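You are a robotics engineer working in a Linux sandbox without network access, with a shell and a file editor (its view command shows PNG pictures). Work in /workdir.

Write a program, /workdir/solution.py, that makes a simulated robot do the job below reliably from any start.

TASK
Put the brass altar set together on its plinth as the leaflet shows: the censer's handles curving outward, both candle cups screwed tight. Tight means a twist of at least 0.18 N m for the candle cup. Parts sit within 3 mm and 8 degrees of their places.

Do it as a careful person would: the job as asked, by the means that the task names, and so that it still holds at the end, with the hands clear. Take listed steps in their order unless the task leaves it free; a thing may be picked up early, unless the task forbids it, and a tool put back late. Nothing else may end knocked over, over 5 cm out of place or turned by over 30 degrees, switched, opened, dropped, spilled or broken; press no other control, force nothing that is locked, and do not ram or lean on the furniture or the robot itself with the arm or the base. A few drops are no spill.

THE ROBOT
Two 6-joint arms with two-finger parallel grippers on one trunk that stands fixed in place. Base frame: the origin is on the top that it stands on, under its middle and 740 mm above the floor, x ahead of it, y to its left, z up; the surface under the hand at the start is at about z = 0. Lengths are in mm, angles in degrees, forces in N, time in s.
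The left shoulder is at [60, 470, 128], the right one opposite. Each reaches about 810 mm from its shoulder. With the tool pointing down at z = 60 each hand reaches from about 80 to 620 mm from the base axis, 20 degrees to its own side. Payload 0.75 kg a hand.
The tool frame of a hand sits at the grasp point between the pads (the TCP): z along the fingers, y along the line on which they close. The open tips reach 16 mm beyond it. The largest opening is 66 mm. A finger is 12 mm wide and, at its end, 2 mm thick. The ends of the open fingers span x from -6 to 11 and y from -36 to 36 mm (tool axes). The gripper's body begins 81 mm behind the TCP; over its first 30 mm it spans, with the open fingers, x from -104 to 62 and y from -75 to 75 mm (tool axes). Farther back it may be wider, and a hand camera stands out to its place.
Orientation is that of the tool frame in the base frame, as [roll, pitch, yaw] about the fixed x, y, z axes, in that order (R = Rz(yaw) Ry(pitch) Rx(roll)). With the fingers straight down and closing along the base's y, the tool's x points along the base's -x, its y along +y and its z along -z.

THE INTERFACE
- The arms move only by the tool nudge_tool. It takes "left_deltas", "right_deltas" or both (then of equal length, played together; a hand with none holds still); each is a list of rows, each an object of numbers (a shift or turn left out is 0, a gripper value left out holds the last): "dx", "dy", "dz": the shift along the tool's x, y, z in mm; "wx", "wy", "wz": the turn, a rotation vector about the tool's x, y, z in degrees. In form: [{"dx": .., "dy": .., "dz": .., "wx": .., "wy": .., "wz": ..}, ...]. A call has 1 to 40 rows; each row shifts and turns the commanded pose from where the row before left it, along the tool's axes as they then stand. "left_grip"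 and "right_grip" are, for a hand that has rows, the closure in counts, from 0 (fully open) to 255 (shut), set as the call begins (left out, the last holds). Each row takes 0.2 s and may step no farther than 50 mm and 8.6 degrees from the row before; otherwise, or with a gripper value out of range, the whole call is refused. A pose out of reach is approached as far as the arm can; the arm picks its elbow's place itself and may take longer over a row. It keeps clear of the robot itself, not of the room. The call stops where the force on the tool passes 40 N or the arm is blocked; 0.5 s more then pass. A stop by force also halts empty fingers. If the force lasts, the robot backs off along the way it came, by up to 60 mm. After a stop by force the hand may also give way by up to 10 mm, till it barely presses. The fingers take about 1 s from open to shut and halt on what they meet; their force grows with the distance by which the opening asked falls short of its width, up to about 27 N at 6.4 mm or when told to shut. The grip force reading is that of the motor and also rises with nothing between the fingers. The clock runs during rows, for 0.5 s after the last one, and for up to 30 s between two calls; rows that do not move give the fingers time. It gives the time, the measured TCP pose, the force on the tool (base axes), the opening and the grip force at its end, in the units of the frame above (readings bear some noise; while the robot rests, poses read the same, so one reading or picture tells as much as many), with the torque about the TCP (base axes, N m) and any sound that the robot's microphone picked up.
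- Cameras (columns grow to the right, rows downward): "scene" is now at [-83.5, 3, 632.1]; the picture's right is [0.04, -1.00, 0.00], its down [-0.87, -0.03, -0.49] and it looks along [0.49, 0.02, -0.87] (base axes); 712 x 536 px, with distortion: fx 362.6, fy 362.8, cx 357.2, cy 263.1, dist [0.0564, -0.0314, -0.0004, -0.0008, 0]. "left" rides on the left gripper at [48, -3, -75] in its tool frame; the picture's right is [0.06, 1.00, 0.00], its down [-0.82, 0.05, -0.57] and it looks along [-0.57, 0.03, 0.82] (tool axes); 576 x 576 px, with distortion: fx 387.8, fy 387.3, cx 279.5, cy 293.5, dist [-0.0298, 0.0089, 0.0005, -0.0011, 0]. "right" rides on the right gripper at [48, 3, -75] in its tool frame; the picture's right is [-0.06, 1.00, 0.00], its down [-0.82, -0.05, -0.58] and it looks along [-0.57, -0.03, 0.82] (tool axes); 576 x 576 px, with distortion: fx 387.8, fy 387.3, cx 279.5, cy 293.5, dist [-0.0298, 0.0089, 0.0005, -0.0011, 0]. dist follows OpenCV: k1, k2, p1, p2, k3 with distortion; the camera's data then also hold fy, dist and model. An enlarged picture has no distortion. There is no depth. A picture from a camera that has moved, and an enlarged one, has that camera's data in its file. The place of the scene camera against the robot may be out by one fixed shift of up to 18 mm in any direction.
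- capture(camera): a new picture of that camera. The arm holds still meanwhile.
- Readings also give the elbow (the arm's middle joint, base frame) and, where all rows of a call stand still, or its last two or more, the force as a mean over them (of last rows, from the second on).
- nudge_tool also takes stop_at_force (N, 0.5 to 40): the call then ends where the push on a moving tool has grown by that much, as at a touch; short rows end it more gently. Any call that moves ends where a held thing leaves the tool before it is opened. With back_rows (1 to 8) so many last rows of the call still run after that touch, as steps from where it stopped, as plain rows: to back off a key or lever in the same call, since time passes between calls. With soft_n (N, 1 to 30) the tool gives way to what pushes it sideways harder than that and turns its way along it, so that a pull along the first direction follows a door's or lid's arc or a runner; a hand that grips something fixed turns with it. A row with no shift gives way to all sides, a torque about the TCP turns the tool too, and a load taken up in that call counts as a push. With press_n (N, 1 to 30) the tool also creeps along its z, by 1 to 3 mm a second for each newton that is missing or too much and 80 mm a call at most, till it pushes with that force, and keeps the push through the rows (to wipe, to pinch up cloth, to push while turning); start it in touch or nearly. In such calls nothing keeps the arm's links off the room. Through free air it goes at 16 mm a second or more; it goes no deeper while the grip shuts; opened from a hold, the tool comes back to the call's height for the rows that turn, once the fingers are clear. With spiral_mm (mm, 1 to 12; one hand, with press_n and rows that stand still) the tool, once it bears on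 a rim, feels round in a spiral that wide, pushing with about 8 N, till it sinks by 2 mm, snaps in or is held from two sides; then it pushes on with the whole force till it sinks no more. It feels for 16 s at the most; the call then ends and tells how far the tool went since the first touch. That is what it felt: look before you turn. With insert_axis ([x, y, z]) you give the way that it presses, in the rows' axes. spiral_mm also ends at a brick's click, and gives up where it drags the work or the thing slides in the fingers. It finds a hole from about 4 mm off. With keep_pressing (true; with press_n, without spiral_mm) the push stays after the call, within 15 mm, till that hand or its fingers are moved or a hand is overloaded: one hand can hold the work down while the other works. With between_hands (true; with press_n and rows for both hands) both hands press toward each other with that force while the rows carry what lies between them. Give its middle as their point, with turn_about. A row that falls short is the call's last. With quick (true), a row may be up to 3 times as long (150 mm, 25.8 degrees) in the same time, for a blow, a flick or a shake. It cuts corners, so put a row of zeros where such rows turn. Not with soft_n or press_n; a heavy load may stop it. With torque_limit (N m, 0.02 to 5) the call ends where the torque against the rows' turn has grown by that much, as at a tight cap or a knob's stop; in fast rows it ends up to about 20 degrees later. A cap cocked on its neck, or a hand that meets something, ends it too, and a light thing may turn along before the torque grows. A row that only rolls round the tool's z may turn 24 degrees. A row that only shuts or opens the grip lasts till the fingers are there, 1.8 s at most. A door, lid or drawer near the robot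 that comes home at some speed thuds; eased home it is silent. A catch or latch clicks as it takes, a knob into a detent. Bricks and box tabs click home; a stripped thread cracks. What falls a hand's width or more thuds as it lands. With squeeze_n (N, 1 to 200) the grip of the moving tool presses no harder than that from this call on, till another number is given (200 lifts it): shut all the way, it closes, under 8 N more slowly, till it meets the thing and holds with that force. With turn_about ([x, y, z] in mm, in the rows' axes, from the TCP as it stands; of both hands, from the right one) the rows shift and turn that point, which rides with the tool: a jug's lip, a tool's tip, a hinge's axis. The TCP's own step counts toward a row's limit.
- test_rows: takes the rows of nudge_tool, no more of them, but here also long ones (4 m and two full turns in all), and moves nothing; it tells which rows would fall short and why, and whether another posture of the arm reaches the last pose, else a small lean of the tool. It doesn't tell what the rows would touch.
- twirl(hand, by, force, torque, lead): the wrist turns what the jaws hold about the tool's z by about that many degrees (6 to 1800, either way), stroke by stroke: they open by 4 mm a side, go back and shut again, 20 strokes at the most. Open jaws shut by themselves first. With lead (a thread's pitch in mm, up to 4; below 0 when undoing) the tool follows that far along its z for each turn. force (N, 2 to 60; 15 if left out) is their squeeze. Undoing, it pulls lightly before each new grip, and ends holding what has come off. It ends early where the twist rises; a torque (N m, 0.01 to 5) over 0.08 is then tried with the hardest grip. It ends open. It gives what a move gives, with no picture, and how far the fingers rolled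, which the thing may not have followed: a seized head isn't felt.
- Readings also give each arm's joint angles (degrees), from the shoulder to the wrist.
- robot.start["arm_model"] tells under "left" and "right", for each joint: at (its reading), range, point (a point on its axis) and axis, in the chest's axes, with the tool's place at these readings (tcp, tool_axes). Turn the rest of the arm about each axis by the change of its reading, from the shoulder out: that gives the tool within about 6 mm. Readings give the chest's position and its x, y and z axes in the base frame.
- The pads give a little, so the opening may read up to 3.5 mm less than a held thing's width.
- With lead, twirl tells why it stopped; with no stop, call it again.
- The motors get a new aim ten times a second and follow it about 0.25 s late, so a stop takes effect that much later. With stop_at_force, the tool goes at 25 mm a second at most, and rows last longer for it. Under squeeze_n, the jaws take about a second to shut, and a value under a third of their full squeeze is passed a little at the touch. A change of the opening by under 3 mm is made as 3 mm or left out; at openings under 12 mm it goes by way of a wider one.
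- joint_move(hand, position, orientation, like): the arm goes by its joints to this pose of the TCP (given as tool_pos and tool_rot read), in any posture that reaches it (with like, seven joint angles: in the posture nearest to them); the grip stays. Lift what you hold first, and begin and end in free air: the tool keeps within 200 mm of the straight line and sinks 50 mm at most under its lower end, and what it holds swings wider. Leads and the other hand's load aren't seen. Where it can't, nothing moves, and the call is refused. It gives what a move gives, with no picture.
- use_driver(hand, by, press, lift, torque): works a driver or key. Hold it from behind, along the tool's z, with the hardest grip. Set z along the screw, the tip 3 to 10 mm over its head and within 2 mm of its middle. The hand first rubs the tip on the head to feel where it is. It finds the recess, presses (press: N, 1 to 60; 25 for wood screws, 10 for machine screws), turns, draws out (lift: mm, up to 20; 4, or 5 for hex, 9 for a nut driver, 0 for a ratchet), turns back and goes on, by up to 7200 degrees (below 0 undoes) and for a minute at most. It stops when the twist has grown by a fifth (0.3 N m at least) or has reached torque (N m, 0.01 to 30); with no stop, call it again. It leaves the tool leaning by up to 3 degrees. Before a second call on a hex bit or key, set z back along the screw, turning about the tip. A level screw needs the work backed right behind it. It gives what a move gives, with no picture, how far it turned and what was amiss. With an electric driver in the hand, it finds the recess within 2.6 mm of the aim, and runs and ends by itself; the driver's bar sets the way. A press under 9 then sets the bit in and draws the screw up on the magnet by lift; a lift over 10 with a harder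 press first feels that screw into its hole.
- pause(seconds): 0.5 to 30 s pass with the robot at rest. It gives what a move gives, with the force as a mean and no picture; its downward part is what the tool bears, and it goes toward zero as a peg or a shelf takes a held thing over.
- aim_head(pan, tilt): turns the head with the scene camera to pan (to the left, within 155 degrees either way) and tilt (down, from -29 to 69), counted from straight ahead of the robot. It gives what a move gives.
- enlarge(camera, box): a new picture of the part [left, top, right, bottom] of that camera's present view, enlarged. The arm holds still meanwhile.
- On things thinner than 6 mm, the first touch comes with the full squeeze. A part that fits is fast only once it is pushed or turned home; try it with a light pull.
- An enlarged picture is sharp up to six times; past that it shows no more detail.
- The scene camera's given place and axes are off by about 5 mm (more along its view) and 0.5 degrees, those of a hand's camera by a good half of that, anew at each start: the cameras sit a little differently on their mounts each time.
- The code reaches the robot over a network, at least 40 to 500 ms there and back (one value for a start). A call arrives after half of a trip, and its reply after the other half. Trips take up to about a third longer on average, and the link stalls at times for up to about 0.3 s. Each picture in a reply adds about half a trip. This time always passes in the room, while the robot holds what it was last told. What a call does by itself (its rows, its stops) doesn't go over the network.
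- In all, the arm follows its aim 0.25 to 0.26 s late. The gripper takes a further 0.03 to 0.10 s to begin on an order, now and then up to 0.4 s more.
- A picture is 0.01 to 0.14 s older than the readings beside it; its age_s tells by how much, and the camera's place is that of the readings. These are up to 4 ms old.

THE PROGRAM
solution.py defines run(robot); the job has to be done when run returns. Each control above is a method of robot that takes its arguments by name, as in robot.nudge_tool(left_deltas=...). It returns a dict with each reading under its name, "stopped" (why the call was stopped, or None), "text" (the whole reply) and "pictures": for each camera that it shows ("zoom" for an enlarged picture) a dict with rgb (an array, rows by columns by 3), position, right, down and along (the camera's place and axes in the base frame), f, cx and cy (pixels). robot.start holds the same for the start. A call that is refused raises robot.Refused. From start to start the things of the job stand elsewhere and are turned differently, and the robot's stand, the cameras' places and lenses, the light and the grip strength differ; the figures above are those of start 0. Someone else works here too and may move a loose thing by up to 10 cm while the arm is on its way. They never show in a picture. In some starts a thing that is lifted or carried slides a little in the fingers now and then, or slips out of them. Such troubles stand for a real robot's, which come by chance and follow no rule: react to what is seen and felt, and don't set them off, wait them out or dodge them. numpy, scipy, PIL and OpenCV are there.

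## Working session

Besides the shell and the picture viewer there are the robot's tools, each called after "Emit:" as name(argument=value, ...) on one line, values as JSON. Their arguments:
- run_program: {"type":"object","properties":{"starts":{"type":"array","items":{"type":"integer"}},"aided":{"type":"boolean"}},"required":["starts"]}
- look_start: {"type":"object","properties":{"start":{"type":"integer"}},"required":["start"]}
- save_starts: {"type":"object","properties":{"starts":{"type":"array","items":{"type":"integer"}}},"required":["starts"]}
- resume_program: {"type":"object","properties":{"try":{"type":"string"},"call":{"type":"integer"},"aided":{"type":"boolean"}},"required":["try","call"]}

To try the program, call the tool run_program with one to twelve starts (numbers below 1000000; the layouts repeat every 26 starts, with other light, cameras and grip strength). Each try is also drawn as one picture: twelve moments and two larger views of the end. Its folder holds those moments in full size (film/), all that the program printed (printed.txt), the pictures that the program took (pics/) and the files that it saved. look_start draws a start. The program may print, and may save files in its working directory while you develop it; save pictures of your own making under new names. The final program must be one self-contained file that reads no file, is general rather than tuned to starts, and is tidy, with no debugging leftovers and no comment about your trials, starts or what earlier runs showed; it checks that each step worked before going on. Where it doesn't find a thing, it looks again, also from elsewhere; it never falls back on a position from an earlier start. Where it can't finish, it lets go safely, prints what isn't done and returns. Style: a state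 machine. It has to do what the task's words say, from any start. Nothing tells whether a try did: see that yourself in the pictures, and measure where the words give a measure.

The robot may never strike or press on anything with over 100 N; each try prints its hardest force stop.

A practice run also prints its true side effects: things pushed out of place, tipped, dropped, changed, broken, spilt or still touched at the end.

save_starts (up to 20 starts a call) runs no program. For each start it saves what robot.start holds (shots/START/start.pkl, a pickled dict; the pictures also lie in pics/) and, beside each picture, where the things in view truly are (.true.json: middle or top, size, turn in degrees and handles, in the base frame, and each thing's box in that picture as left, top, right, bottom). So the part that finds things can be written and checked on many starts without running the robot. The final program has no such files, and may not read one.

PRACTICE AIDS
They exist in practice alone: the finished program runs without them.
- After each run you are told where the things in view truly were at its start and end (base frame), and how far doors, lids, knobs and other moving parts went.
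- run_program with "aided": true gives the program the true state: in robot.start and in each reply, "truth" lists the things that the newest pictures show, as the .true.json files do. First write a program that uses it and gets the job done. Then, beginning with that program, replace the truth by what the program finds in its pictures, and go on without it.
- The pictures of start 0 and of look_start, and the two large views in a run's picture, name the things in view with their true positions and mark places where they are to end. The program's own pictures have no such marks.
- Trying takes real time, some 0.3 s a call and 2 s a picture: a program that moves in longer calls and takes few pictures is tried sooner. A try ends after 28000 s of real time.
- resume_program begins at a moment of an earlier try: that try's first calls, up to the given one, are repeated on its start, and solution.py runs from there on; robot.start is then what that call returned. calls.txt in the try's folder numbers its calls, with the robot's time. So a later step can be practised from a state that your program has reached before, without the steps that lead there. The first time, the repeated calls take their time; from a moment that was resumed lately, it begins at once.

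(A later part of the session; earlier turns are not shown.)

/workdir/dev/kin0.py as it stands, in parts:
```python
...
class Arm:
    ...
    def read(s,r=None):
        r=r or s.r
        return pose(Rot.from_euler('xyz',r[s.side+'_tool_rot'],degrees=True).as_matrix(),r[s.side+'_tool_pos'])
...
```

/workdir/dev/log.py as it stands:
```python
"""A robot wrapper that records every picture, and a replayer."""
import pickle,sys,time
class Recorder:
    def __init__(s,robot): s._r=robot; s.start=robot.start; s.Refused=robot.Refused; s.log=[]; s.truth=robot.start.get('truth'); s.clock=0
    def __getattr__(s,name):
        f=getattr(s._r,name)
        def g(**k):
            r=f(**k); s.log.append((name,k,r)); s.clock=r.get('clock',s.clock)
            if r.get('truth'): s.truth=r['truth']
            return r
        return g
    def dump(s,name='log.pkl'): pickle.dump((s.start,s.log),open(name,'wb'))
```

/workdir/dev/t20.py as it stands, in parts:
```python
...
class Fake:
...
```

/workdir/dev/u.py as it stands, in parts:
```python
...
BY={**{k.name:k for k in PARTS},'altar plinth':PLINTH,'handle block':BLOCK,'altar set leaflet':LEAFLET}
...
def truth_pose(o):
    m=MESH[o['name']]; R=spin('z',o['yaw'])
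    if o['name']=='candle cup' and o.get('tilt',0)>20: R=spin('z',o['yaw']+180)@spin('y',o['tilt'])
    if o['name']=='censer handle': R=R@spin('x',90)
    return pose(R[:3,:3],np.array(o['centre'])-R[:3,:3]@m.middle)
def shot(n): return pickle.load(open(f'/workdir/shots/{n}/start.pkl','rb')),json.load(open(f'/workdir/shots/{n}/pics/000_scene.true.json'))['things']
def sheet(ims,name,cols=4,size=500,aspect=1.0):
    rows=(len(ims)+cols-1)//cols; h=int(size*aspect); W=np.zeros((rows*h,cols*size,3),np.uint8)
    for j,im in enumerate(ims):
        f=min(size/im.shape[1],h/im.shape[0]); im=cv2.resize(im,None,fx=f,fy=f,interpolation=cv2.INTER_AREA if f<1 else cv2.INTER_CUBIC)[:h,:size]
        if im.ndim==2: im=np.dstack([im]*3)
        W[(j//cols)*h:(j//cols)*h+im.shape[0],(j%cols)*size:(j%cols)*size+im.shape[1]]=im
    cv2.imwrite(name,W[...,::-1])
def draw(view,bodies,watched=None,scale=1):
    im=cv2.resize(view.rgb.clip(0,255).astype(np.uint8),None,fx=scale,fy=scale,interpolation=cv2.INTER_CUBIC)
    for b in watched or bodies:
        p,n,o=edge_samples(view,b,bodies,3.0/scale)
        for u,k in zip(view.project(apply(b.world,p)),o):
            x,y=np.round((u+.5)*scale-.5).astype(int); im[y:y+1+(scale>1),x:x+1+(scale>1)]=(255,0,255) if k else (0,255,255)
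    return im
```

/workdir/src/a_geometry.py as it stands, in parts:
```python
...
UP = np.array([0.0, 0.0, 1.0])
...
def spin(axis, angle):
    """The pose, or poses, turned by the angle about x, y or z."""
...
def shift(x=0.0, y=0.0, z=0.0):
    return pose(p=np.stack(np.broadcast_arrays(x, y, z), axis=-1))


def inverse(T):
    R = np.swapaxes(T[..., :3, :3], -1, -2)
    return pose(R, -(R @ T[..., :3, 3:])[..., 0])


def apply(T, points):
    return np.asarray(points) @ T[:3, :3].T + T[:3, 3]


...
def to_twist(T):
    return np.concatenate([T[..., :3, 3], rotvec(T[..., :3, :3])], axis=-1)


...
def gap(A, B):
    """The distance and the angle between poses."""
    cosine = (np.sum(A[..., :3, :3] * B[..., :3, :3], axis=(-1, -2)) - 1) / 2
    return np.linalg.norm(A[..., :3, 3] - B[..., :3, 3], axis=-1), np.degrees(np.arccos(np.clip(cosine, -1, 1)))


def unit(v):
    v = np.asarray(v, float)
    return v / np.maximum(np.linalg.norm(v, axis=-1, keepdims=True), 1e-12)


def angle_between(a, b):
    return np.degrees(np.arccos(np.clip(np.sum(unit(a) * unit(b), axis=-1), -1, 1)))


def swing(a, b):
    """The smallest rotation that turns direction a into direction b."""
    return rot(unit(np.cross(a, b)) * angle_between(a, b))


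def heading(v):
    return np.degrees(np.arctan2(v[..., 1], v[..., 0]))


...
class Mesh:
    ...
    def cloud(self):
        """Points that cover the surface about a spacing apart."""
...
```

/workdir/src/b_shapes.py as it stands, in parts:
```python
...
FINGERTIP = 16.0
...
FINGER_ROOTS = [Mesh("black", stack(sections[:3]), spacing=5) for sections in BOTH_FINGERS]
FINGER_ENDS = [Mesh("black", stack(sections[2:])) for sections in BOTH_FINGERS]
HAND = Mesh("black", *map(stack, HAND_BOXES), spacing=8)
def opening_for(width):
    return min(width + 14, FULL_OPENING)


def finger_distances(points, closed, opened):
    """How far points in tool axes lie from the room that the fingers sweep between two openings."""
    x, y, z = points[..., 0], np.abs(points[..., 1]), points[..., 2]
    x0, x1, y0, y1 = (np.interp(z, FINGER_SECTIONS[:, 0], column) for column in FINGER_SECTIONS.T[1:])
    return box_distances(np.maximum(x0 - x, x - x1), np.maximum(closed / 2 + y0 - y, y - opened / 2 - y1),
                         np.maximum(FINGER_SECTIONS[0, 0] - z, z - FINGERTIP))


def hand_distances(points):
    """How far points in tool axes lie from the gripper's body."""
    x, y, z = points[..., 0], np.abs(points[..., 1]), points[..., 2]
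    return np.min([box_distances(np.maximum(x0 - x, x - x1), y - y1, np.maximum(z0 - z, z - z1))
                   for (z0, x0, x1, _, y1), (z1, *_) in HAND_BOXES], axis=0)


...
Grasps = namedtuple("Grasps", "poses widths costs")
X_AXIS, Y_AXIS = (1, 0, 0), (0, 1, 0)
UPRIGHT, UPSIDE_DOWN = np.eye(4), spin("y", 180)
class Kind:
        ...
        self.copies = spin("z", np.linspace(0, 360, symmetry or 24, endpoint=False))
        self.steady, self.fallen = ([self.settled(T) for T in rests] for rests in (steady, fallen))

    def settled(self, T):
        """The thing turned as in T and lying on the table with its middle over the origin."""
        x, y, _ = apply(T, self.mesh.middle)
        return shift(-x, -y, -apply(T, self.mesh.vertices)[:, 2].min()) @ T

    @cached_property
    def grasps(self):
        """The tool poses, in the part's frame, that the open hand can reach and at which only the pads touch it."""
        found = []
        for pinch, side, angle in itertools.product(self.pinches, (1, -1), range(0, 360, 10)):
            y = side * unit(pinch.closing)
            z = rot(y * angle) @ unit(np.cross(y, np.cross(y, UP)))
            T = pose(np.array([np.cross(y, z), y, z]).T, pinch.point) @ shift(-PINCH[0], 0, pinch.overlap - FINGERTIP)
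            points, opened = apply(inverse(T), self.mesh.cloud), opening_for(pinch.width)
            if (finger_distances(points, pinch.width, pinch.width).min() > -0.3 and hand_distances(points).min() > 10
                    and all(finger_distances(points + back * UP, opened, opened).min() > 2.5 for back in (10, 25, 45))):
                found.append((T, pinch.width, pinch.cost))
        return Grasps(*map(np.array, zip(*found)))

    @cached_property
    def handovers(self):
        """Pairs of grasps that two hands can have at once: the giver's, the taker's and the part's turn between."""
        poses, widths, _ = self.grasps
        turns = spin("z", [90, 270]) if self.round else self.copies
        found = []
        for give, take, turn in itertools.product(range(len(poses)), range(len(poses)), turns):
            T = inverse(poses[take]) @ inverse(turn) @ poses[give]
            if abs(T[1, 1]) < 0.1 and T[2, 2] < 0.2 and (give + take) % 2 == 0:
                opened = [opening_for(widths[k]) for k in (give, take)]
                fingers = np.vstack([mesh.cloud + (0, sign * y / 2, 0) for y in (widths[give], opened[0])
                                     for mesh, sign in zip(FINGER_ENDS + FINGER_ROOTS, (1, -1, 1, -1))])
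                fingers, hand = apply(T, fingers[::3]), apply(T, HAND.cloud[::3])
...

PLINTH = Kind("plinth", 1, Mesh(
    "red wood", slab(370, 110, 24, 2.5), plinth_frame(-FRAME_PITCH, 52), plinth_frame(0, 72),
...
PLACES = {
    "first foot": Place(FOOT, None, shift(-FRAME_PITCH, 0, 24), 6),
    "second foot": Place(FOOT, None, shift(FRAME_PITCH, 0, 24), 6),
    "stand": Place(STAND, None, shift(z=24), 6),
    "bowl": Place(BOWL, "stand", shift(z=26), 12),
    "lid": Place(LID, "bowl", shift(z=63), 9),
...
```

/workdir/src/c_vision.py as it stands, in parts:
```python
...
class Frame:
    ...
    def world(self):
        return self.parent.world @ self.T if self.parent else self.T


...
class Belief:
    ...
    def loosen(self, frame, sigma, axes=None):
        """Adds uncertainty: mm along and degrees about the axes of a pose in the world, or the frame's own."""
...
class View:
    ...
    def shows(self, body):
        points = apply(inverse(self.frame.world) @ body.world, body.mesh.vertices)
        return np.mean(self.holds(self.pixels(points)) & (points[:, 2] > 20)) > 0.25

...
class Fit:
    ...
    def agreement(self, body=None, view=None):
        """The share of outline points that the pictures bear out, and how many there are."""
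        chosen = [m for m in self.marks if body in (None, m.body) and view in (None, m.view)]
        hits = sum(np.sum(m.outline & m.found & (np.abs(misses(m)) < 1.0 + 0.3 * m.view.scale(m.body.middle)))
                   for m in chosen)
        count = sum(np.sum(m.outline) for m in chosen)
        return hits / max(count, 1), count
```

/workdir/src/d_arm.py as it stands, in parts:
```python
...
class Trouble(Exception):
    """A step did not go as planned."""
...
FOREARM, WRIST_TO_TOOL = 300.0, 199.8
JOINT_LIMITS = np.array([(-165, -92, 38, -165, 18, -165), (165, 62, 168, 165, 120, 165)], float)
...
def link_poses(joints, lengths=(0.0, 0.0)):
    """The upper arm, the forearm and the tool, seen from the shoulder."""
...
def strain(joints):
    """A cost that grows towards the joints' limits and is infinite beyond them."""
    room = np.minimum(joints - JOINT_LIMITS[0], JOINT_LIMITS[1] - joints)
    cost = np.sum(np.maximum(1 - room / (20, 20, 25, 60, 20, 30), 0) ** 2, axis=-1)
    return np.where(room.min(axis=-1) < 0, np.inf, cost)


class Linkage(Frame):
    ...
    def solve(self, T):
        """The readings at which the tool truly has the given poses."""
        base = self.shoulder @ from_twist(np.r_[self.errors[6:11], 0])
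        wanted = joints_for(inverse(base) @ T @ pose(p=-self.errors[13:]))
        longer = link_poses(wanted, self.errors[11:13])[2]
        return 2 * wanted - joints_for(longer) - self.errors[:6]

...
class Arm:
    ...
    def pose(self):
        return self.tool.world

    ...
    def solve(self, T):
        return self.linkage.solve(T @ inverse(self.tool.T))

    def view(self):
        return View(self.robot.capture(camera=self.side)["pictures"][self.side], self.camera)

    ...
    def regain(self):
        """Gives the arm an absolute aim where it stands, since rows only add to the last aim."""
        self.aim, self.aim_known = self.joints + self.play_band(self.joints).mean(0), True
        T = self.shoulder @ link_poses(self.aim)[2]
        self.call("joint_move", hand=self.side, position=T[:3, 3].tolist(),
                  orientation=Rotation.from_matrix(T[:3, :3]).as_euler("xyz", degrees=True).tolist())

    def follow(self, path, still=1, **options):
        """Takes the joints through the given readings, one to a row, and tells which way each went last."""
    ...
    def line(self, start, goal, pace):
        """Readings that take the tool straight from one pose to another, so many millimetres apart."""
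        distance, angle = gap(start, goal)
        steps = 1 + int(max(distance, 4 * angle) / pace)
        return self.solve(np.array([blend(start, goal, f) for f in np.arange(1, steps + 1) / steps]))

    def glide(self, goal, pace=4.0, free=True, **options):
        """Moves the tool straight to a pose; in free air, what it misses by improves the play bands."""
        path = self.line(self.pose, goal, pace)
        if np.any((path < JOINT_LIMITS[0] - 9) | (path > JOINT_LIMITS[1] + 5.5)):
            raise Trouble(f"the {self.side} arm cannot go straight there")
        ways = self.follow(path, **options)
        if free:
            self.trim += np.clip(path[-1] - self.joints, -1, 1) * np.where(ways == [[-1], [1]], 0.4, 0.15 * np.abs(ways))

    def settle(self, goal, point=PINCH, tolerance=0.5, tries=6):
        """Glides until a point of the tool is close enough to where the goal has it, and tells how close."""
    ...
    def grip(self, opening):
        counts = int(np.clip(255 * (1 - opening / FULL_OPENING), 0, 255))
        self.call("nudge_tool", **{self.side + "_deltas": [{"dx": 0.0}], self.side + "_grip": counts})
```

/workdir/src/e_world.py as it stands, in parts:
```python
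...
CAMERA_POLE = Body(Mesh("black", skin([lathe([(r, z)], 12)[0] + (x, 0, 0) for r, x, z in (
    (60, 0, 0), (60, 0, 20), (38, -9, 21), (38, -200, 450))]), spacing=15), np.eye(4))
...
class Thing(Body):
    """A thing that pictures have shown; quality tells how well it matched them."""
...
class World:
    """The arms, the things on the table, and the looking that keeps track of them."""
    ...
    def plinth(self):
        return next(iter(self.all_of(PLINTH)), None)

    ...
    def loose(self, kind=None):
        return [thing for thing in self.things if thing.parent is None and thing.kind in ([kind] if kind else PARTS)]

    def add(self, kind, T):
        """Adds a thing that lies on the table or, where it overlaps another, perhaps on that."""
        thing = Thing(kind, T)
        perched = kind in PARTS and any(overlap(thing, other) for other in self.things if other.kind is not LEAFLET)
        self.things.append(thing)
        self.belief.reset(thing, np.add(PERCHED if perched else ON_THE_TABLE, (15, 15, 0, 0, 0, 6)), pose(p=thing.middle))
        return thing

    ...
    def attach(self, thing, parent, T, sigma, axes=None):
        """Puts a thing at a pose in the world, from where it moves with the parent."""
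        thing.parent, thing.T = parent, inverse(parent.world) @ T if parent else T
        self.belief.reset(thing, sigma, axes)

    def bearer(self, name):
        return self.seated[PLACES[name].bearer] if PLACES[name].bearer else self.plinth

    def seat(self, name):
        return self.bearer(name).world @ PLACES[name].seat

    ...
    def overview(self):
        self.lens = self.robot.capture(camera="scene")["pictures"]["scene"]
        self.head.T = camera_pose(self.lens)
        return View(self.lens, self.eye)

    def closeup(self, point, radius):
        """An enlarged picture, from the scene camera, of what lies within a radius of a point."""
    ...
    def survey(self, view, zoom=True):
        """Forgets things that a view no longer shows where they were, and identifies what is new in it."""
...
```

```bash
cd /workdir; python - <<'E'
s=open('src/b_shapes.py').read()
i=s.index('    @cached_property\n    def handovers'); j=s.index('PLINTH = Kind')
s=s[:i]+'''    @cached_property
    def handovers(self):
        """Pairs of grasps, the second from above, that two hands can have at once, with the part's turn between."""
        poses, widths, _ = self.grasps
        turns = spin("z", [90, 270]) if self.round else self.copies
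        found = []
        for give, take, turn in itertools.product(range(len(poses)), np.flatnonzero(poses[:, 2, 2] < -0.8), turns):
            T = inverse(poses[take]) @ inverse(turn) @ poses[give]
            if abs(T[1, 1]) < 0.1 and T[2, 2] < 0.2 and (give + take) % 2 == 0:
                fingers = np.vstack([mesh.cloud + (0, sign * y / 2, 0) for y in (widths[give], opening_for(widths[give]))
                                     for mesh, sign in zip(FINGER_ENDS + FINGER_ROOTS, (1, -1, 1, -1))])
                fingers, hand = apply(T, fingers[::3]), apply(T, HAND.cloud[::3])
                room = finger_distances(np.vstack([fingers, hand]), widths[take], opening_for(widths[take])).min()
                if room > 5 and min(hand_distances(hand).min() - 15, hand_distances(fingers).min()) > 15:
                    found.append((give, take, turn, 5 / room))
        return Handovers(*map(np.array, zip(*found))) if found else None


'''+s[j:]
s=s.replace('''X_AXIS, Y_AXIS =''','''Handovers = namedtuple("Handovers", "gives takes turns costs")
X_AXIS, Y_AXIS =''')
open('src/b_shapes.py','w').write(s)
E
cat > src/f_planner.py <<'E'
from e_world import *


# ---------------------------------------------------------------- room to move

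HAND_CORNERS = HAND.vertices
FINGER_CORNERS = np.vstack([mesh.vertices for mesh in (FINGER_ENDS[0], FINGER_ROOTS[0])])


def height_of_hand(poses, opening):
    """How high the fingers and the gripper's body are above the table at tool poses."""
    up, fingers = poses[..., 2, :], FINGER_CORNERS + (0, opening / 2, 0)
    return [(up[..., :3] @ corners.T).min(-1) + up[..., 3]
            for corners in (np.vstack([fingers, fingers * (1, -1, 1)]), HAND_CORNERS)]


def home_of(arm):
    return shift(300, arm.shoulder[1, 3], 280) @ spin("y", 180)


class Room:
    """Tells how much room an arm has among everything else."""

    def __init__(self, world, arm, ignoring=()):
        self.arm = arm
        ignoring = [arm.load, *arm.bodies[1:], *ignoring]
        points = np.vstack([apply(body.world, body.mesh.cloud) for body in world.bodies if body not in ignoring])
        self.points = points[points[:, 2] > 1.5]
        self.tree = KDTree(self.points, balanced_tree=False)

    def near(self, T, middle, radius):
        found = self.tree.query_ball_point(apply(T, middle), radius, return_sorted=False)
        return apply(inverse(T), self.points[found])

    def at(self, T, closed, opened):
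        """The room, up to 30 mm, of the fingers between two openings and of the rest of the arm."""
        fingers, hand = height_of_hand(T, opened)
        fingers = min(fingers, finger_distances(self.near(T, (0, 0, -30), 100), closed, opened).min(initial=30))
        hand = min(hand, hand_distances(self.near(T, (-20, 0, -125), 135)).min(initial=30))
        forearm = apply(self.arm.linkage.poses(self.arm.solve(T))[1], np.linspace((0, 0, 0), (0, 0, FOREARM + 20), 9))
        return fingers, min(hand, self.tree.query(forearm, distance_upper_bound=90)[0].min() - 50)

    def in_transit(self, T):
        """The least room of the fingers as they are, the arm and what it holds."""
        fingers, hand = self.at(T, self.arm.opening, self.arm.opening)
        room, load = min(fingers, hand - 5), self.arm.load
        if load:
            points = apply(T @ load.T, load.mesh.cloud[::1 + len(load.mesh.cloud) // 400])
            room = min(room, points[:, 2].min(), self.tree.query(points, distance_upper_bound=32)[0].min() - 2)
        return room

    def penalty(self, poses, width):
        """The cost of how near the hand comes to things at the poses, as it opens or closes on the width."""
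        fingers, hand = np.min([self.at(T, width, opening_for(width)) for T in poses], axis=0)
        return np.inf if fingers < 0.8 or hand < 7 else max(0, 1.5 - fingers / 4) ** 2 + max(0, 2 - hand / 12) ** 2

    def raised(self, T, height):
        """Readings for the pose lifted to a height, drawn in or pushed out as far as the arm needs."""
        T = shift(z=max(height - T[2, 3], 0)) @ T
        outward = unit((T[:3, 3] - self.arm.shoulder[:3, 3]) * (1, 1, 0))
        options = self.arm.solve(pose(p=np.outer([0, -20, 20, -40, 40, -70, -110], outward)) @ T)
        return options[np.argmax(np.isfinite(strain(options)))]

    def way(self, start, goal, margin=22.0):
        """The readings at the corners of the lowest clear way between two tool poses, or None."""
        ends = self.arm.solve(np.array([start, goal]))
        rooms = [self.in_transit(T) - 1.5 for T in (start, goal)]
        low, high = sorted((start[2, 3], goal[2, 3]))
        for height in [low, *(high + rise for rise in (0, 30, 60, 100, 150, 210))]:
            corners = [ends[0], *(self.raised(T, height) for T in (start, goal) if T[2, 3] < height - 1), ends[1]]
            if np.isinf(strain(np.array(corners[1:-1] or [JOINT_LIMITS.mean(0)]))).any():
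                continue
            poses = self.arm.linkage.poses(self.arm.sweep(corners, 12, ease=False))[2]
            needed = np.minimum(margin, np.minimum(*(room + 0.25 * gap(poses, T)[0] for room, T in zip(rooms, (start, goal)))))
            order = np.argsort(np.arange(len(poses)) % 5, kind="stable")
            if all(self.in_transit(poses[k]) >= needed[k] for k in order):
                return corners
        return None


# ---------------------------------------------------------------- choosing grasps

TAKE, SEAT, SET_DOWN, OFFER, RECEIVE = "take", "seat", "set down", "offer", "receive"
HOVER = 12.0
Move = namedtuple("Move", "action arm subject part_pose tool_pose width")


def standoff(mesh, grasp):
    """How far the open hand stays back from a grasp so as to be clear of the part and see it."""
    return float(np.clip(FINGERTIP + 14 - apply(inverse(grasp), mesh.vertices)[:, 2].min(), 45, 95))


def free_spots(world, part, count=10):
    """Places on the table, between the arms, that leave room for a part and a hand."""
    bodies = [body for body in world.things + [CAMERA_POLE] if body is not part]
    tree = KDTree(np.vstack([apply(body.world, body.mesh.cloud)[:, :2] for body in bodies]))
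    grid = np.mgrid[100:480:15, -330:331:15].reshape(2, -1).T.astype(float)
    room = tree.query(grid)[0] - np.linalg.norm(part.mesh.high[:2])
    merit = np.where(room > 28, np.minimum(room, 70) - np.abs(grid[:, 1]) / 8 - np.abs(grid[:, 0] - 230) / 10, -np.inf)
    spots = []
    while len(spots) < count and np.isfinite(merit.max()):
        spots.append(grid[merit.argmax()])
        merit[np.linalg.norm(grid - spots[-1], axis=1) < 90] = -np.inf
    return np.reshape(spots, (-1, 2))


class Route:
    """The cheapest chain of moves that brings one of some parts to one of some places.

    It is a shortest path in a graph whose nodes are holds and resting poses. An edge's cost is at first
    hopeful; the room that the hand has is only measured for the edges of the best chain so far."""

    GOAL, START = 0, 1

    def __init__(self, world, parts, places, shunned=()):
        self.world, self.parts, self.kind, self.shunned = world, parts, parts[0].kind, shunned
        self.grasps, self.nodes, self.batches, self.rooms = self.kind.grasps, 2, [], {}
        holder = next((arm for arm in world.arms if arm.load is parts[0]), None)
        if holder:
            held = inverse(parts[0].T)
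            like = self.nearest_grasp(held)
            self.grasps = Grasps(*(np.r_[known, [new]] for known, new in zip(self.grasps, (
                self.turn @ held, self.grasps.widths[like], 0))))
        every = np.arange(len(self.grasps.poses))
        self.holds = {arm: self.new_nodes(len(every)) for arm in world.arms}
        if holder:
            self.holds[holder][-1] = self.START
        for arm, holds in self.holds.items():
            for part in [] if holder else parts:
                self.link(TAKE, arm, part, part.world @ self.kind.copies[:, None], every, self.START, holds)
            for name in places:
                self.link(SEAT, arm, name, world.seat(name) @ self.kind.copies[:, None], every, holds, self.GOAL)
        self.cost, self.moves = self.search()
        if self.cost > 4:
            self.link_regrasps(every)
            self.link_handovers(like if holder else None)
            self.cost, self.moves = self.search()

    def nearest_grasp(self, held):
        """The listed grasp most like the one that the hand has; the part's symmetry may turn it."""
        distance, angle = gap(self.kind.copies[:, None] @ held, self.grasps.poses)
        turn, like = np.unravel_index(np.argmin(distance + angle), angle.shape)
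        self.turn = self.kind.copies[turn]
        return like

    def new_nodes(self, count):
        self.nodes += count
        return np.arange(self.nodes - count, self.nodes)

    def link(self, action, arm, subject, part_poses, grasps, sources, targets, extra=0.0):
        """Adds an edge for each pose of the part and grasp that the arm can reach; tells which those are."""
        tools = part_poses @ self.grasps.poses[grasps]
        shape = tools.shape[:-2]
        chosen = tools[..., 2, 2] < (0.35 if action in (OFFER, RECEIVE) else -0.3)
        if action in (TAKE, RECEIVE):
            chosen &= grasps < len(self.kind.grasps.poses)
        tools, part_poses = tools[chosen], np.broadcast_to(part_poses, shape + (4, 4))[chosen]
        grasps, sources, targets, extra = (np.broadcast_to(v, shape)[chosen] for v in (grasps, sources, targets, extra))
        rise = PLACES[subject].depth + HOVER if action == SEAT else 25
        costs = np.max([strain(arm.solve(T)) for T in (tools, tools @ shift(z=-50), shift(z=rise) @ tools)], axis=0)
        lean = angle_between(tools[:, :3, 2], -UP)
        costs = costs + 0.3 + extra + (lean / (120 if action in (OFFER, RECEIVE) else 45)) ** 2
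        costs += (action in (TAKE, RECEIVE)) * self.grasps.costs[grasps]
        fingers, hand = height_of_hand(tools, opening_for(self.grasps.widths.max()))
        costs[(fingers < -5) | (hand < 7)] = np.inf
        for shunned in self.shunned:
            if shunned.action == action and shunned.arm is arm:
                distance, angle = gap(tools, shunned.tool_pose)
                costs += 2.0 * ((distance < 25) & (angle < 25))
        kept = np.isfinite(costs)
        self.batches.append(dict(action=action, arm=arm, subject=subject, part_poses=part_poses[kept],
                                 grasps=grasps[kept], sources=sources[kept], targets=targets[kept],
                                 costs=costs[kept], judged=set()))
        chosen[chosen] = kept
        return chosen

    def link_regrasps(self, every):
        """Edges that set the part down on the table and take it again."""
        rests = np.array([spin("z", yaw) @ rest for rest in self.kind.steady
                          for yaw in range(0, 360 // len(self.kind.copies) if rest[2, 2] > 0.99 else 360, 30)])
        spots = free_spots(self.world, self.parts[0])
        poses = (shift(spots[:, :1], spots[:, 1:]) @ rests).reshape(-1, 1, 1, 4, 4) @ self.kind.copies[:, None]
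        level = np.abs((poses @ self.grasps.poses)[..., 2, 1]) < 0.2
        station, turn, grasps = np.nonzero(level)
        nodes, poses = self.new_nodes(len(poses))[station], poses[station, turn, 0]
        for arm, holds in self.holds.items():
            self.link(SET_DOWN, arm, None, poses, grasps, holds[grasps], nodes, 2.0)
            self.link(TAKE, arm, None, poses, grasps, nodes, holds[grasps])

    def link_handovers(self, like):
        """Edges that pass the part from hand to hand."""
        if self.kind.handovers is None:
            return
        gives, takes, turns, costs = self.kind.handovers
        if like is not None:
            pairs = np.r_[np.arange(len(gives)), np.flatnonzero(gives == like)]
            gives = np.r_[gives, np.full(len(pairs) - len(gives), len(self.grasps.poses) - 1)]
            takes, turns, costs = takes[pairs], turns[pairs], costs[pairs]
        poses = np.array([pose(p=point) @ spin("z", yaw) @ spin("x", tilt) @ spin("y", nod)
                          for point in ((190, 0, 170), (200, 0, 240)) for yaw in range(0, 360, 30)
                          for tilt in (-60, -30, 0, 30, 60) for nod in (-45, 0, 45)])
        offers, pair_offer = np.unique(gives, return_inverse=True)
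        for giver, taker in itertools.permutations(self.world.arms):
            nodes = self.new_nodes(len(poses) * len(offers)).reshape(len(poses), -1)
            possible = self.link(OFFER, giver, None, poses[:, None], offers, self.holds[giver][offers], nodes, 2.5)
            station, pair = np.nonzero(possible[:, pair_offer])
            self.link(RECEIVE, taker, None, poses[station] @ turns[pair], takes[pair],
                      nodes[station, pair_offer[pair]], self.holds[taker][takes[pair]], costs[pair])

    def move(self, batch, k):
        T, grasp = batch["part_poses"][k], batch["grasps"][k]
        return Move(batch["action"], batch["arm"], batch["subject"], T, T @ self.grasps.poses[grasp], self.grasps.widths[grasp])

    def penalty(self, move):
        """What the nearness of other things adds to a move's cost."""
        moved = move.subject if move.action == TAKE and move.subject else self.parts[0] if len(self.parts) == 1 else None
        if (move.arm, moved) not in self.rooms:
            others = [body for arm in self.world.arms if arm is not move.arm for body in arm.bodies[1:]]
            self.rooms[move.arm, moved] = Room(self.world, move.arm, [moved] + others)
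        poses = [move.tool_pose @ shift(z=-back) for back in (0, 20, 45)]
        if move.action == SEAT:
            poses.append(shift(z=PLACES[move.subject].depth / 2 + HOVER) @ move.tool_pose)
        return self.rooms[move.arm, moved].penalty(poses, move.width)

    def search(self):
        """The cost and the moves of the best chain whose edges have all been judged."""
        sources, targets, costs = (np.concatenate([b[key] for b in self.batches]) for key in ("sources", "targets", "costs"))
        firsts = np.cumsum([0] + [len(batch["costs"]) for batch in self.batches])
        order = np.argsort(sources, kind="stable")
        nodes, starts = np.unique(sources[order], return_index=True)
        leaving = dict(zip(nodes, np.split(order, starts[1:])))
        for _ in range(1500 if len(order) else 0):
            to_go = np.full(self.nodes, np.inf)
            to_go[self.GOAL] = 0
            ranked_costs, ranked_targets = costs[order], targets[order]
            for _ in range(6):
                to_go[nodes] = np.minimum.reduceat(ranked_costs + to_go[ranked_targets], starts)
            if np.isinf(to_go[self.START]):
                break
            chain, node = [], self.START
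            while node != self.GOAL:
                edge = leaving[node][np.argmin(costs[leaving[node]] + to_go[targets[leaving[node]]])]
                number = np.searchsorted(firsts, edge, side="right") - 1
                chain.append((edge, self.batches[number], edge - firsts[number]))
                node = targets[edge]
            hopeful = [(edge, batch, k) for edge, batch, k in chain if k not in batch["judged"]]
            for edge, batch, k in hopeful:
                batch["judged"].add(k)
                costs[edge] = batch["costs"][k] = costs[edge] + self.penalty(self.move(batch, k))
            if sum(costs[edge] for edge, _, _ in chain) < to_go[self.START] + 0.15:
                return to_go[self.START], [self.move(batch, k) for _, batch, k in chain]
        return np.inf, []
E
python - <<'E'
s=open('/workdir/src/d_arm.py').read()
s=s.replace('''    def glide(self''','''    @staticmethod
    def sweep(corners, pace, ease=True):
        """Readings that lead through corners, the tool at most so many millimetres apart, gently at both ends."""
        dense = np.vstack([np.linspace(a, b, 12, endpoint=False) for a, b in zip(corners, corners[1:])] + [corners[-1]])
        poses = link_poses(dense)[2]
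        distance, angle = gap(poses[:-1], poses[1:])
        steps = np.maximum.reduce([distance, 4.5 * angle, 4.5 * np.abs(np.diff(dense, axis=0)).max(1)])
        along = np.r_[0, np.cumsum(steps)]
        ramp = np.cumsum(np.minimum(pace, (4 if ease else pace) * 1.7 ** np.arange(200.0).clip(0, 20)))
        half = np.r_[ramp[ramp < along[-1] / 2 - 2], along[-1] / 2]
        places = np.r_[half, along[-1] - half[-2::-1], along[-1]]
        return np.array([np.interp(places, along, column) for column in dense.T]).T

    def glide(self''')
open('/workdir/src/d_arm.py','w').write(s)
E
cat > dev/t22.py <<'E'
from t20 import *
from f_planner import *
def true_world(n):
    s,truth=shot(n); r=Fake.__new__(Fake); r.start=s; w=World(r)
    for a in w.arms:
        a.linkage.turn(a.solve(home_of(a))); a.links[1].T,a.links[2].T,_=a.linkage.poses(a.joints)
    for o in truth:
        T=truth_pose(o)
        if 'leaf' in o['name']: T=T@spin('z',180)
        w.things.append(Thing(BY[o['name']],T))
    return w
def show(m): return f"{m.action[:4]}:{m.arm.side[0]}{angle_between(m.tool_pose[:3,2],-UP):.0f}"
if __name__=='__main__':
  for n in map(int,sys.argv[1:]):
    w=true_world(n); out=[]
    while len(w.seated)<13:
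        kind=[p.kind for nm,p in PLACES.items() if nm not in w.seated][0]
        places=[nm for nm,p in PLACES.items() if nm not in w.seated and p.kind is kind]
        t=time.time(); R=Route(w,w.loose(kind),places)
        out.append(f"{kind.name[-4:]} {R.cost:.1f} {time.time()-t:.0f}s "+' '.join(map(show,R.moves)))
        part,name=(R.moves[0].subject,R.moves[-1].subject) if R.moves else (w.loose(kind)[0],places[0])
        w.attach(part,w.bearer(name),w.seat(name),[.3]*6); w.seated[name]=part
    print(n,' | '.join(out))
E
cd dev; python t22.py 0 4 11
```

```text
0 foot 0.6 0s take:l0 seat:l0 | foot 0.8 0s take:r10 seat:r10 | tand 0.6 0s take:l0 seat:l0 | bowl 0.7 0s take:l10 seat:l10 |  lid 0.7 0s take:l10 seat:l10 | ndle 6.0 1s take:r10 offe:r40 rece:l60 seat:l0 | ndle 6.4 1s take:r10 offe:r38 rece:l63 seat:l20 | stem 0.7 1s take:l10 seat:l10 | stem 1.0 0s take:r20 seat:r20 | dish 0.7 0s take:l0 seat:l0 | dish 1.3 0s take:r20 seat:r20 |  cup 2.0 0s take:l36 seat:l40 |  cup 2.2 0s take:r26 seat:r50
4 foot 0.6 0s take:l0 seat:l0 | foot 1.1 0s take:r20 seat:r20 | tand 0.7 0s take:l10 seat:l10 | bowl 0.8 0s take:l10 seat:l10 |  lid 1.0 0s take:l20 seat:l20 | ndle 6.3 1s take:r10 offe:r50 rece:l30 seat:l0 | ndle inf 1s  | stem 0.6 0s take:l0 seat:l0 | stem 1.3 0s take:r20 seat:r20 | dish 0.7 0s take:l0 seat:l0 | dish 2.3 0s take:r30 seat:r30 |  cup 2.1 0s take:l36 seat:l40 |  cup 2.2 0s take:r46 seat:r30
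11 foot 0.6 0s take:l0 seat:l0 | foot 0.9 0s take:r10 seat:r10 | tand 0.6 0s take:l0 seat:l0 | bowl 0.6 0s take:l0 seat:l0 |  lid 0.7 0s take:l10 seat:l10 | ndle 6.4 1s take:r10 offe:r40 rece:l60 seat:l0 | ndle inf 1s  | stem 0.6 0s take:l0 seat:l0 | stem 0.8 0s take:r10 seat:r10 | dish 0.6 0s take:l0 seat:l0 | dish 0.9 0s take:r10 seat:r10 |  cup 2.0 0s take:r36 seat:r40 |  cup 2.7 0s take:l16 seat:l60
```

```bash
cd /workdir; cat > src/g_machine.py <<'E'
from f_planner import *


# ---------------------------------------------------------------- the job

HELD_SIGMA = (2.5, 0.5, 2.5, 1.5, 4.0, 3.0)
SEATED_SIGMA = (0.3, 0.3, 0.3, 0.3, 0.3, 0.6)


def nearest_copy(kind, wanted, present):
    """The pose that looks like the wanted one and takes the least turn from the present one."""
    if kind.round:
        return pose(swing(present[:3, 2], wanted[:3, 2]) @ present[:3, :3], wanted[:3, 3])
    copies = wanted @ kind.copies
    return copies[np.argmin(gap(copies, present)[1])]


class Assembly:
    """The state machine: each state is a method that returns the next one."""

    def __init__(self, robot):
        self.robot, self.world = robot, World(robot)
        self.moves, self.shunned = [], []
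        self.arm = self.part = None

    def run(self):
        state = self.begin
        while state:
            self.say(state.__name__)
            state = state()

    def say(self, text):
        print(text)

    # ------------------------------------------------------------ helpers

    def travel(self, arm, goal):
        room = Room(self.world, arm)
        ways = [room.way(arm.pose, goal)]
        if ways[0] is None:
            ways = [room.way(arm.pose, home_of(arm)), room.way(home_of(arm), goal)]
        if None in ways:
            raise Trouble(f"no clear way for the {arm.side} arm")
        legs = [arm.sweep(leg, 30) for corners in ways for leg in zip(corners, corners[1:])]
        arm.follow(np.vstack(legs), still=2)

    def park(self, *arms):
        for arm in arms:
            if gap(arm.pose, home_of(arm))[0] > 60:
                self.travel(arm, home_of(arm))

    def other(self, arm):
        return self.world.arms[arm is self.world.arms[0]]

    def viewpoint(self, arm, target, distance, lean, roll):
        """The tool pose from which the hand's camera sees a point a little above the fingers."""
        T = spin("z", heading(target - arm.shoulder[:3, 3])) @ spin("y", 180 - lean) @ spin("z", roll)
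        return pose(p=target - apply(T @ arm.camera.T, distance * unit((0, -0.15, 1)))) @ T

    def open_places(self):
        kind = next(place.kind for name, place in PLACES.items() if name not in self.world.seated)
        return [name for name, place in PLACES.items() if place.kind is kind and name not in self.world.seated]

    def hold(self, arm, part):
        self.arm, self.part, arm.load = arm, part, part
        self.world.attach(part, arm.tool, part.world, HELD_SIGMA, arm.pose @ pose(p=PINCH))

    def tool_for(self, wanted):
        """The tool pose that gives the held part a pose."""
        return nearest_copy(self.part.kind, wanted, self.part.world) @ inverse(self.part.T)

    # ------------------------------------------------------------ states

    def begin(self):
        for arm in self.world.arms:
            arm.regain()
            arm.follow(arm.sweep([arm.joints, *arm.line(arm.pose, home_of(arm), 100)], 30), still=2)
        self.robot.aim_head(pan=8, tilt=58)
        self.world.survey(self.world.overview())
        return self.calibrate

    def calibrate(self):
        world = self.world
        for arm in world.arms:
            for opening in (20, FULL_OPENING):
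                arm.grip(opening)
                world.look([arm.view()], arm.fingers[:2], 20)
            target = world.plinth.middle + (0, np.sign(arm.shoulder[1, 3]) * 60, 0)
            for distance, lean, roll in ((430, 5, 0), (370, 10, 50), (330, 0, -50)):
                goals = [self.viewpoint(arm, target, distance, lean + more, roll) for more in (0, 10, 20)]
                self.travel(arm, min(goals, key=lambda T: strain(arm.solve(T))))
                world.look([arm.view()], [world.plinth] + world.loose())
            self.park(arm)
        return self.choose

    def choose(self):
        if len(self.world.seated) == len(PLACES):
            return None
        places = self.open_places()
        parts = self.world.loose(PLACES[places[0]].kind)
        self.moves = Route(self.world, parts, places, self.shunned).moves
        return self.reach

    def reach(self):
        move = self.moves[0]
        self.arm, self.part = arm, part = move.arm, move.subject
        grasp = inverse(part.world) @ move.tool_pose
        self.park(self.other(arm))
        self.travel(arm, move.tool_pose @ shift(z=-standoff(part.mesh, grasp)))
        arm.grip(opening_for(move.width))
        self.world.belief.loosen(part, (2, 2, 0, 0, 0, 3), pose(p=part.middle))
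        if part not in self.world.look([arm.view()], [part]):
            raise Trouble("part not there")
        self.moves[0] = move._replace(tool_pose=part.world @ grasp)
        return self.grasp

    def grasp(self):
        arm, part, move = self.arm, self.part, self.moves[0]
        arm.glide(move.tool_pose @ shift(z=FINGERTIP - standoff(part.mesh, inverse(part.world) @ move.tool_pose)), 6)
        arm.glide(move.tool_pose, 5)
        arm.settle(move.tool_pose, tolerance=0.8, tries=3)
        arm.grip(0)
        if not -4.5 < arm.opening - move.width < 2:
            raise Trouble("grasp missed")
        self.hold(arm, part)
        arm.glide(shift(z=25) @ arm.pose, 6)
        if part not in self.world.look([arm.view()], [part]):
            raise Trouble("part not in hand")
        return self.decide

    def decide(self):
        self.moves = Route(self.world, [self.part], self.open_places(), self.shunned).moves
        return {SEAT: self.align, SET_DOWN: self.set_down, OFFER: self.hand_over}[self.moves[0].action]

    def set_down(self):
        arm, part, move = self.arm, self.part, self.moves[0]
        self.travel(arm, shift(z=25) @ move.tool_pose)
        self.world.belief.loosen(part, np.multiply(HELD_SIGMA, 0.5))
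        self.world.look([arm.view()], [part])
        self.lower(lambda height: self.tool_for(shift(z=height) @ move.part_pose), 8)
        arm.grip(opening_for(move.width))
        arm.load = None
        self.world.attach(part, None, self.tool_for(move.part_pose) @ part.T, np.add(ON_THE_TABLE, (2, 2, 0, 0, 0, 4)), pose(p=part.middle))
        arm.glide(arm.pose @ shift(z=-50), 6)
        return self.choose

    def hand_over(self):
        giver, taker, part = self.arm, self.moves[1].arm, self.part
        offer, receive = self.moves[:2]
        grasp = inverse(offer.part_pose) @ receive.tool_pose
        self.travel(giver, offer.tool_pose)
        self.world.belief.loosen(part, np.multiply(HELD_SIGMA, 0.5))
        self.world.look([giver.view()], [part])
        taker.grip(opening_for(receive.width))
        self.travel(taker, part.world @ grasp @ shift(z=-50))
        self.world.look([taker.view()], [part])
        taker.glide(part.world @ grasp, 5)
        taker.settle(part.world @ grasp, tolerance=0.7, tries=4)
        taker.grip(0)
        if not -4.5 < taker.opening - receive.width < 2:
            raise Trouble("handover missed")
        giver.grip(opening_for(offer.width))
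        giver.load = None
        self.hold(taker, part)
        giver.glide(giver.pose @ shift(z=-50), 6)
        self.park(giver)
        self.world.look([taker.view()], [part])
        return self.decide

    def look_at_seat(self, name):
        world, part = self.world, self.part
        world.belief.loosen(part, np.multiply(HELD_SIGMA, 0.3))
        views = [self.arm.view(), world.closeup(part.middle - (0, 0, 25), 90)]
        return world.look(views, [part, world.plinth, *world.seated.values()])

    def align(self):
        arm, move = self.arm, self.moves[0]
        name = move.subject
        depth = PLACES[name].depth
        self.travel(arm, shift(z=depth + HOVER) @ move.tool_pose)
        self.world.belief.loosen(self.part, HELD_SIGMA)
        for height in (depth + 7, depth + 3.5):
            self.look_at_seat(name)
            arm.settle(self.tool_for(self.world.seat(name) @ shift(z=height)), self.part.T[:3, 3], 1.2 if height > depth + 5 else 0.4)
        return self.insert

    def lower(self, tool_at, height):
        """Lowers the held part until it is down or gets no further; tells how high it is then."""
        arm = self.arm
        start, stalls = height, 0
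        height = (arm.pose - tool_at(0))[2, 3]
        while stalls < 2:
            step = 12 if 8 < start - height and height > 14 else 5
            arm.glide(tool_at(max(height - step, -2.5)), 2.5, free=False)
            last, height = height, (arm.pose - tool_at(0))[2, 3]
            stalls = stalls + 1 if last - height < 0.5 else 0
            self.say(f"  height {height:.1f} side {(arm.pose - tool_at(height))[:2, 3].round(1)} force {arm.reply[arm.side + '_force']}")
            if height < -2:
                break
        return height

    def insert(self):
        arm, name = self.arm, self.moves[0].subject
        height = self.lower(lambda height: self.tool_for(self.world.seat(name) @ shift(z=height)), PLACES[name].depth)
        self.look_at_seat(name)
        self.say(f"  seated at {to_twist(inverse(nearest_copy(self.part.kind, self.world.seat(name), self.part.world)) @ self.part.world).round(1)}")
        if height > 2.5:
            raise Trouble("stuck")
        return self.release

    def release(self):
        arm, part, move = self.arm, self.part, self.moves[0]
        name = move.subject
        arm.grip(opening_for(move.width))
        arm.load = None
        self.world.attach(part, self.world.bearer(name), nearest_copy(part.kind, self.world.seat(name), part.world), np.multiply(SEATED_SIGMA, 3))
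        self.world.seated[name] = part
        arm.glide(arm.pose @ shift(z=-standoff(part.mesh, inverse(part.world) @ arm.pose)), 6)
        self.look_at_seat(name)
        self.say(f"  released at {to_twist(inverse(nearest_copy(self.part.kind, self.world.seat(name), self.part.world)) @ self.part.world).round(1)}")
        return self.choose


def run(robot):
    Assembly(robot).run()
E
cat > dev/dbg.py <<'E'
"""Runs the machine with a record of each look (overlay pictures in dbg/) and of the errors against the truth."""
from u import *
import os,traceback
import g_machine as G
from g_machine import *
from log import Recorder
def short(k): return k.name.split()[-1] if k.name!='handle block' else 'block'
def instrument(robot,limit=None):
    os.makedirs('dbg',exist_ok=True)
    robot=Recorder(robot); A=Assembly(robot); w=A.world; count=[0]; t0=time.time()
    look=w.look
    def name(b): return short(b.kind) if hasattr(b,'kind') else 'finger'
    def logged(views,watched,*a,**k):
        before=[b.world for b in watched]; t=time.time()
        ok=look(views,watched,*a,**k); count[0]+=1; f=getattr(w,'fit',None)
        txt=' '.join(f"{name(b)}:"+'/'.join('%d'%(100*f.agreement(b,v)[0]) if f.agreement(b,v)[1] else '-' for v in views) for b in ok)
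        bad=[name(b) for b in watched if b not in ok and any(v.shows(b) for v in views)]
        print(f"   look {count[0]} s{f.surprise if f else 0:.1f} {time.time()-t:.1f}s {txt}",('NOT '+' '.join(bad)) if bad else '')
        for i,v in enumerate(views):
            cv2.imwrite(f'dbg/{count[0]:03d}_{i}.jpg',draw(v,w.bodies,[b for b in watched if v.shows(b)])[...,::-1],[1,93])
        return ok
    w.look=logged
    def say(t):
        if t.startswith(' '): print(t); return
        extra=''
        if t in('reach','align','set_down','hand_over') and A.moves:
            extra=' '.join(f"{m.action[:4]}:{m.arm.side[0]}{angle_between(m.tool_pose[:3,2],-UP):.0f}" for m in A.moves)+' '+str(A.moves[-1].subject)
        print(f"[{len(robot.log)} {robot.clock:.0f}s {time.time()-t0:.0f}r] {t} {extra}",flush=True)
        if limit and t=='choose' and len(w.seated)>=limit: raise SystemExit
    A.say=say
    return A,robot
def run(robot,limit=None,hook=None):
    A,robot=instrument(robot,limit)
    if hook: hook(A)
    try: A.run()
    except SystemExit: pass
    except Exception: traceback.print_exc(file=sys.stdout,limit=-4)
    for a in A.world.arms: print(a.side,a.linkage.errors.round(1),a.camera.T[:3,3])
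    pickle.dump((robot.start,robot.log),open('log.pkl','wb'))
E
cat > solution.py <<'E'
import sys; sys.path.insert(0,'/workdir/dev')
import dbg
def run(robot): dbg.run(robot,5)
E
```

```text
(no output)
```

Emit:
run_program(starts=[0])

```text
start 0: the program ran to its end; ended at 130 s after 71 calls; force stops 0; side effects: brass foot1 is still touched; picture: runs/010_start0/film.png
truly, at the start (base frame, mm): altar plinth middle [420.0, 100.0, 15.0], turned -90.0 degrees; censer stand middle [151.0, 304.0, 19.0], turned 72.0 degrees; censer bowl middle [212.0, 77.0, 36.0], turned 46.0 degrees; censer lid middle [416.0, 400.0, 31.0], turned -174.0 degrees; censer handle middle [522.0, -101.0, 6.0], turned 143.0 degrees; candlestick foot middle [538.0, 372.0, 55.0], turned -16.0 degrees; candlestick stem middle [325.0, 80.0, 28.0], turned 75.0 degrees; drip dish middle [69.0, 273.0, 8.0], turned -179.0 degrees; censer handle middle [112.0, -69.0, 6.0], turned 169.0 degrees; candlestick foot middle [265.0, -203.0, 55.0], turned 44.0 degrees; candlestick stem middle [273.0, -77.0, 28.0], turned 18.0 degrees; drip dish middle [257.0, -318.0, 8.0], turned -73.0 degrees; candle cup middle [340.0, 326.0, 13.0], turned -150.0 degrees; candle cup middle [389.0, -239.0, 13.0], turned -123.0 degrees; handle block middle [465.0, -180.0, 12.0], turned -90.0 degrees; altar set leaflet middle [659.0, 61.0, 133.0], turned -90.0 degrees
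truly, at the end (base frame, mm): altar plinth middle [420.0, 100.0, 15.0], turned -90.0 degrees; censer stand middle [151.0, 304.0, 19.0], turned 72.0 degrees; censer bowl middle [212.0, 77.0, 36.0], turned 46.0 degrees; censer lid middle [416.0, 400.0, 31.0], turned -174.0 degrees; censer handle middle [522.0, -101.0, 6.0], turned 143.0 degrees; candlestick foot middle [422.0, 235.0, 82.0], turned -179.0 degrees; candlestick stem middle [325.0, 80.0, 28.0], turned 75.0 degrees; drip dish middle [69.0, 273.0, 8.0], turned -179.0 degrees; censer handle middle [112.0, -69.0, 6.0], turned 169.0 degrees; candlestick foot middle [265.0, -203.0, 55.0], turned 44.0 degrees; candlestick stem middle [273.0, -77.0, 28.0], turned 18.0 degrees; drip dish middle [257.0, -318.0, 8.0], turned -73.0 degrees; candle cup middle [340.0, 326.0, 13.0], turned -150.0 degrees; candle cup middle [389.0, -239.0, 13.0], turned -123.0 degrees; altar set leaflet middle [659.0, 61.0, 133.0], turned -90.0 degrees; handle block middle [465.0, -180.0, 12.0], turned -90.0 degrees
[0 0s 0r] begin 
[21 12s 26r] calibrate 
   look 1 s1.7 0.1s finger:100 finger:82 
   look 2 s1.5 0.1s finger:100 finger:79 
   look 3 s5.9 0.3s plinth:89 bowl:72 lid:95 foot:85 stem:94 cup:70 handle:96 NOT stem cup
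   look 4 s3.9 0.2s plinth:87 dish:84 foot:97 stem:100 stem:100 cup:91 handle:91 cup:52 NOT bowl handle
   look 5 s2.9 0.2s plinth:96 lid:75 foot:94 stem:79 cup:70 NOT handle
   look 6 s1.4 0.1s finger:100 NOT finger
   look 7 s1.8 0.1s finger:100 finger:90 
   look 8 s2.2 0.2s plinth:97 bowl:84 lid:77 foot:89 stem:100 stem:94 cup:84 handle:87 NOT stand
   look 9 s2.2 0.2s plinth:100 bowl:90 stem:100 stem:97 cup:93 handle:100 NOT foot
   look 10 s2.9 0.2s plinth:88 bowl:76 stand:83 dish:80 lid:91 foot:94 stem:94 stem:100 cup:52 handle:91 
[43 81s 61r] choose 
[43 81s 61r] reach take:l0 seat:l1 second foot
   look 11 s2.2 0.1s foot:97 
[46 88s 65r] grasp 
   look 12 s1.0 0.1s foot:92 
[53 100s 72r] decide 
[53 100s 72r] align seat:l1 second foot
   look 13 s5.0 0.4s foot:83/93 plinth:67/65 
   look 14 s4.4 0.3s foot:81/96 plinth:74/87 
[64 121s 91r] insert 
  height 5.7 side [-0.3 -0.1] force [-1.1, 2.0, 3.7]
  height 4.5 side [-0.1  0.7] force [-0.8, -0.4, 14.5]
  height 3.6 side [-0.9  0.7] force [-0.5, -1.2, 15.1]
  height 3.5 side [-1.   0.8] force [0.2, -0.9, 16.3]
  height 3.4 side [-1.   0.8] force [-0.1, -0.5, 14.9]
   look 15 s5.0 0.3s foot:85/87 plinth:76/79 
  seated at [ 0.3 -0.6  4.5  0.8 -2.   0.9]
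Traceback (most recent call last):
  File "/workdir/dev/dbg.py", line 35, in run
    try: A.run()
         ~~~~~^^
  File "/workdir/src/g_machine.py", line 30, in run
    state = state()
  File "/workdir/src/g_machine.py", line 208, in insert
    raise Trouble("stuck")
d_arm.Trouble: stuck
left [ 1.6  0.6 -0.2 -0.9  3.1  3.   4.1 -0.1  1.7 -0.2 -0.5 -0.4  1.1  1.7 -0.1  0.4] [ 44.38  -3.26 -73.93]
right [ 0.3  1.  -1.8  0.3  0.  -3.7  0.4 -2.6  0.5  0.2  0.3  0.3  0.2  1.6 -1.3 -0.3] [ 48.2    0.63 -70.76]
```

```bash
cd /workdir; cat > dev/sh.py <<'E'
from u import *
import glob
run=sorted(glob.glob('/workdir/runs/'+sys.argv[1]+'*'))[0]; ims=[]
for a in sys.argv[2:]:
    f=run+'/dbg/%03d_%s.jpg'%(int(a.split('_')[0]),a.split('_')[1] if '_' in a else '0'); ims.append(cv2.imread(f)[...,::-1])
sheet(ims,'/tmp/x.png',min(3,len(ims)),640 if len(ims)>2 else 800,.9)
E
python dev/sh.py 010 12 13 13_1 14 15 15_1
```

```text
(no output)
```

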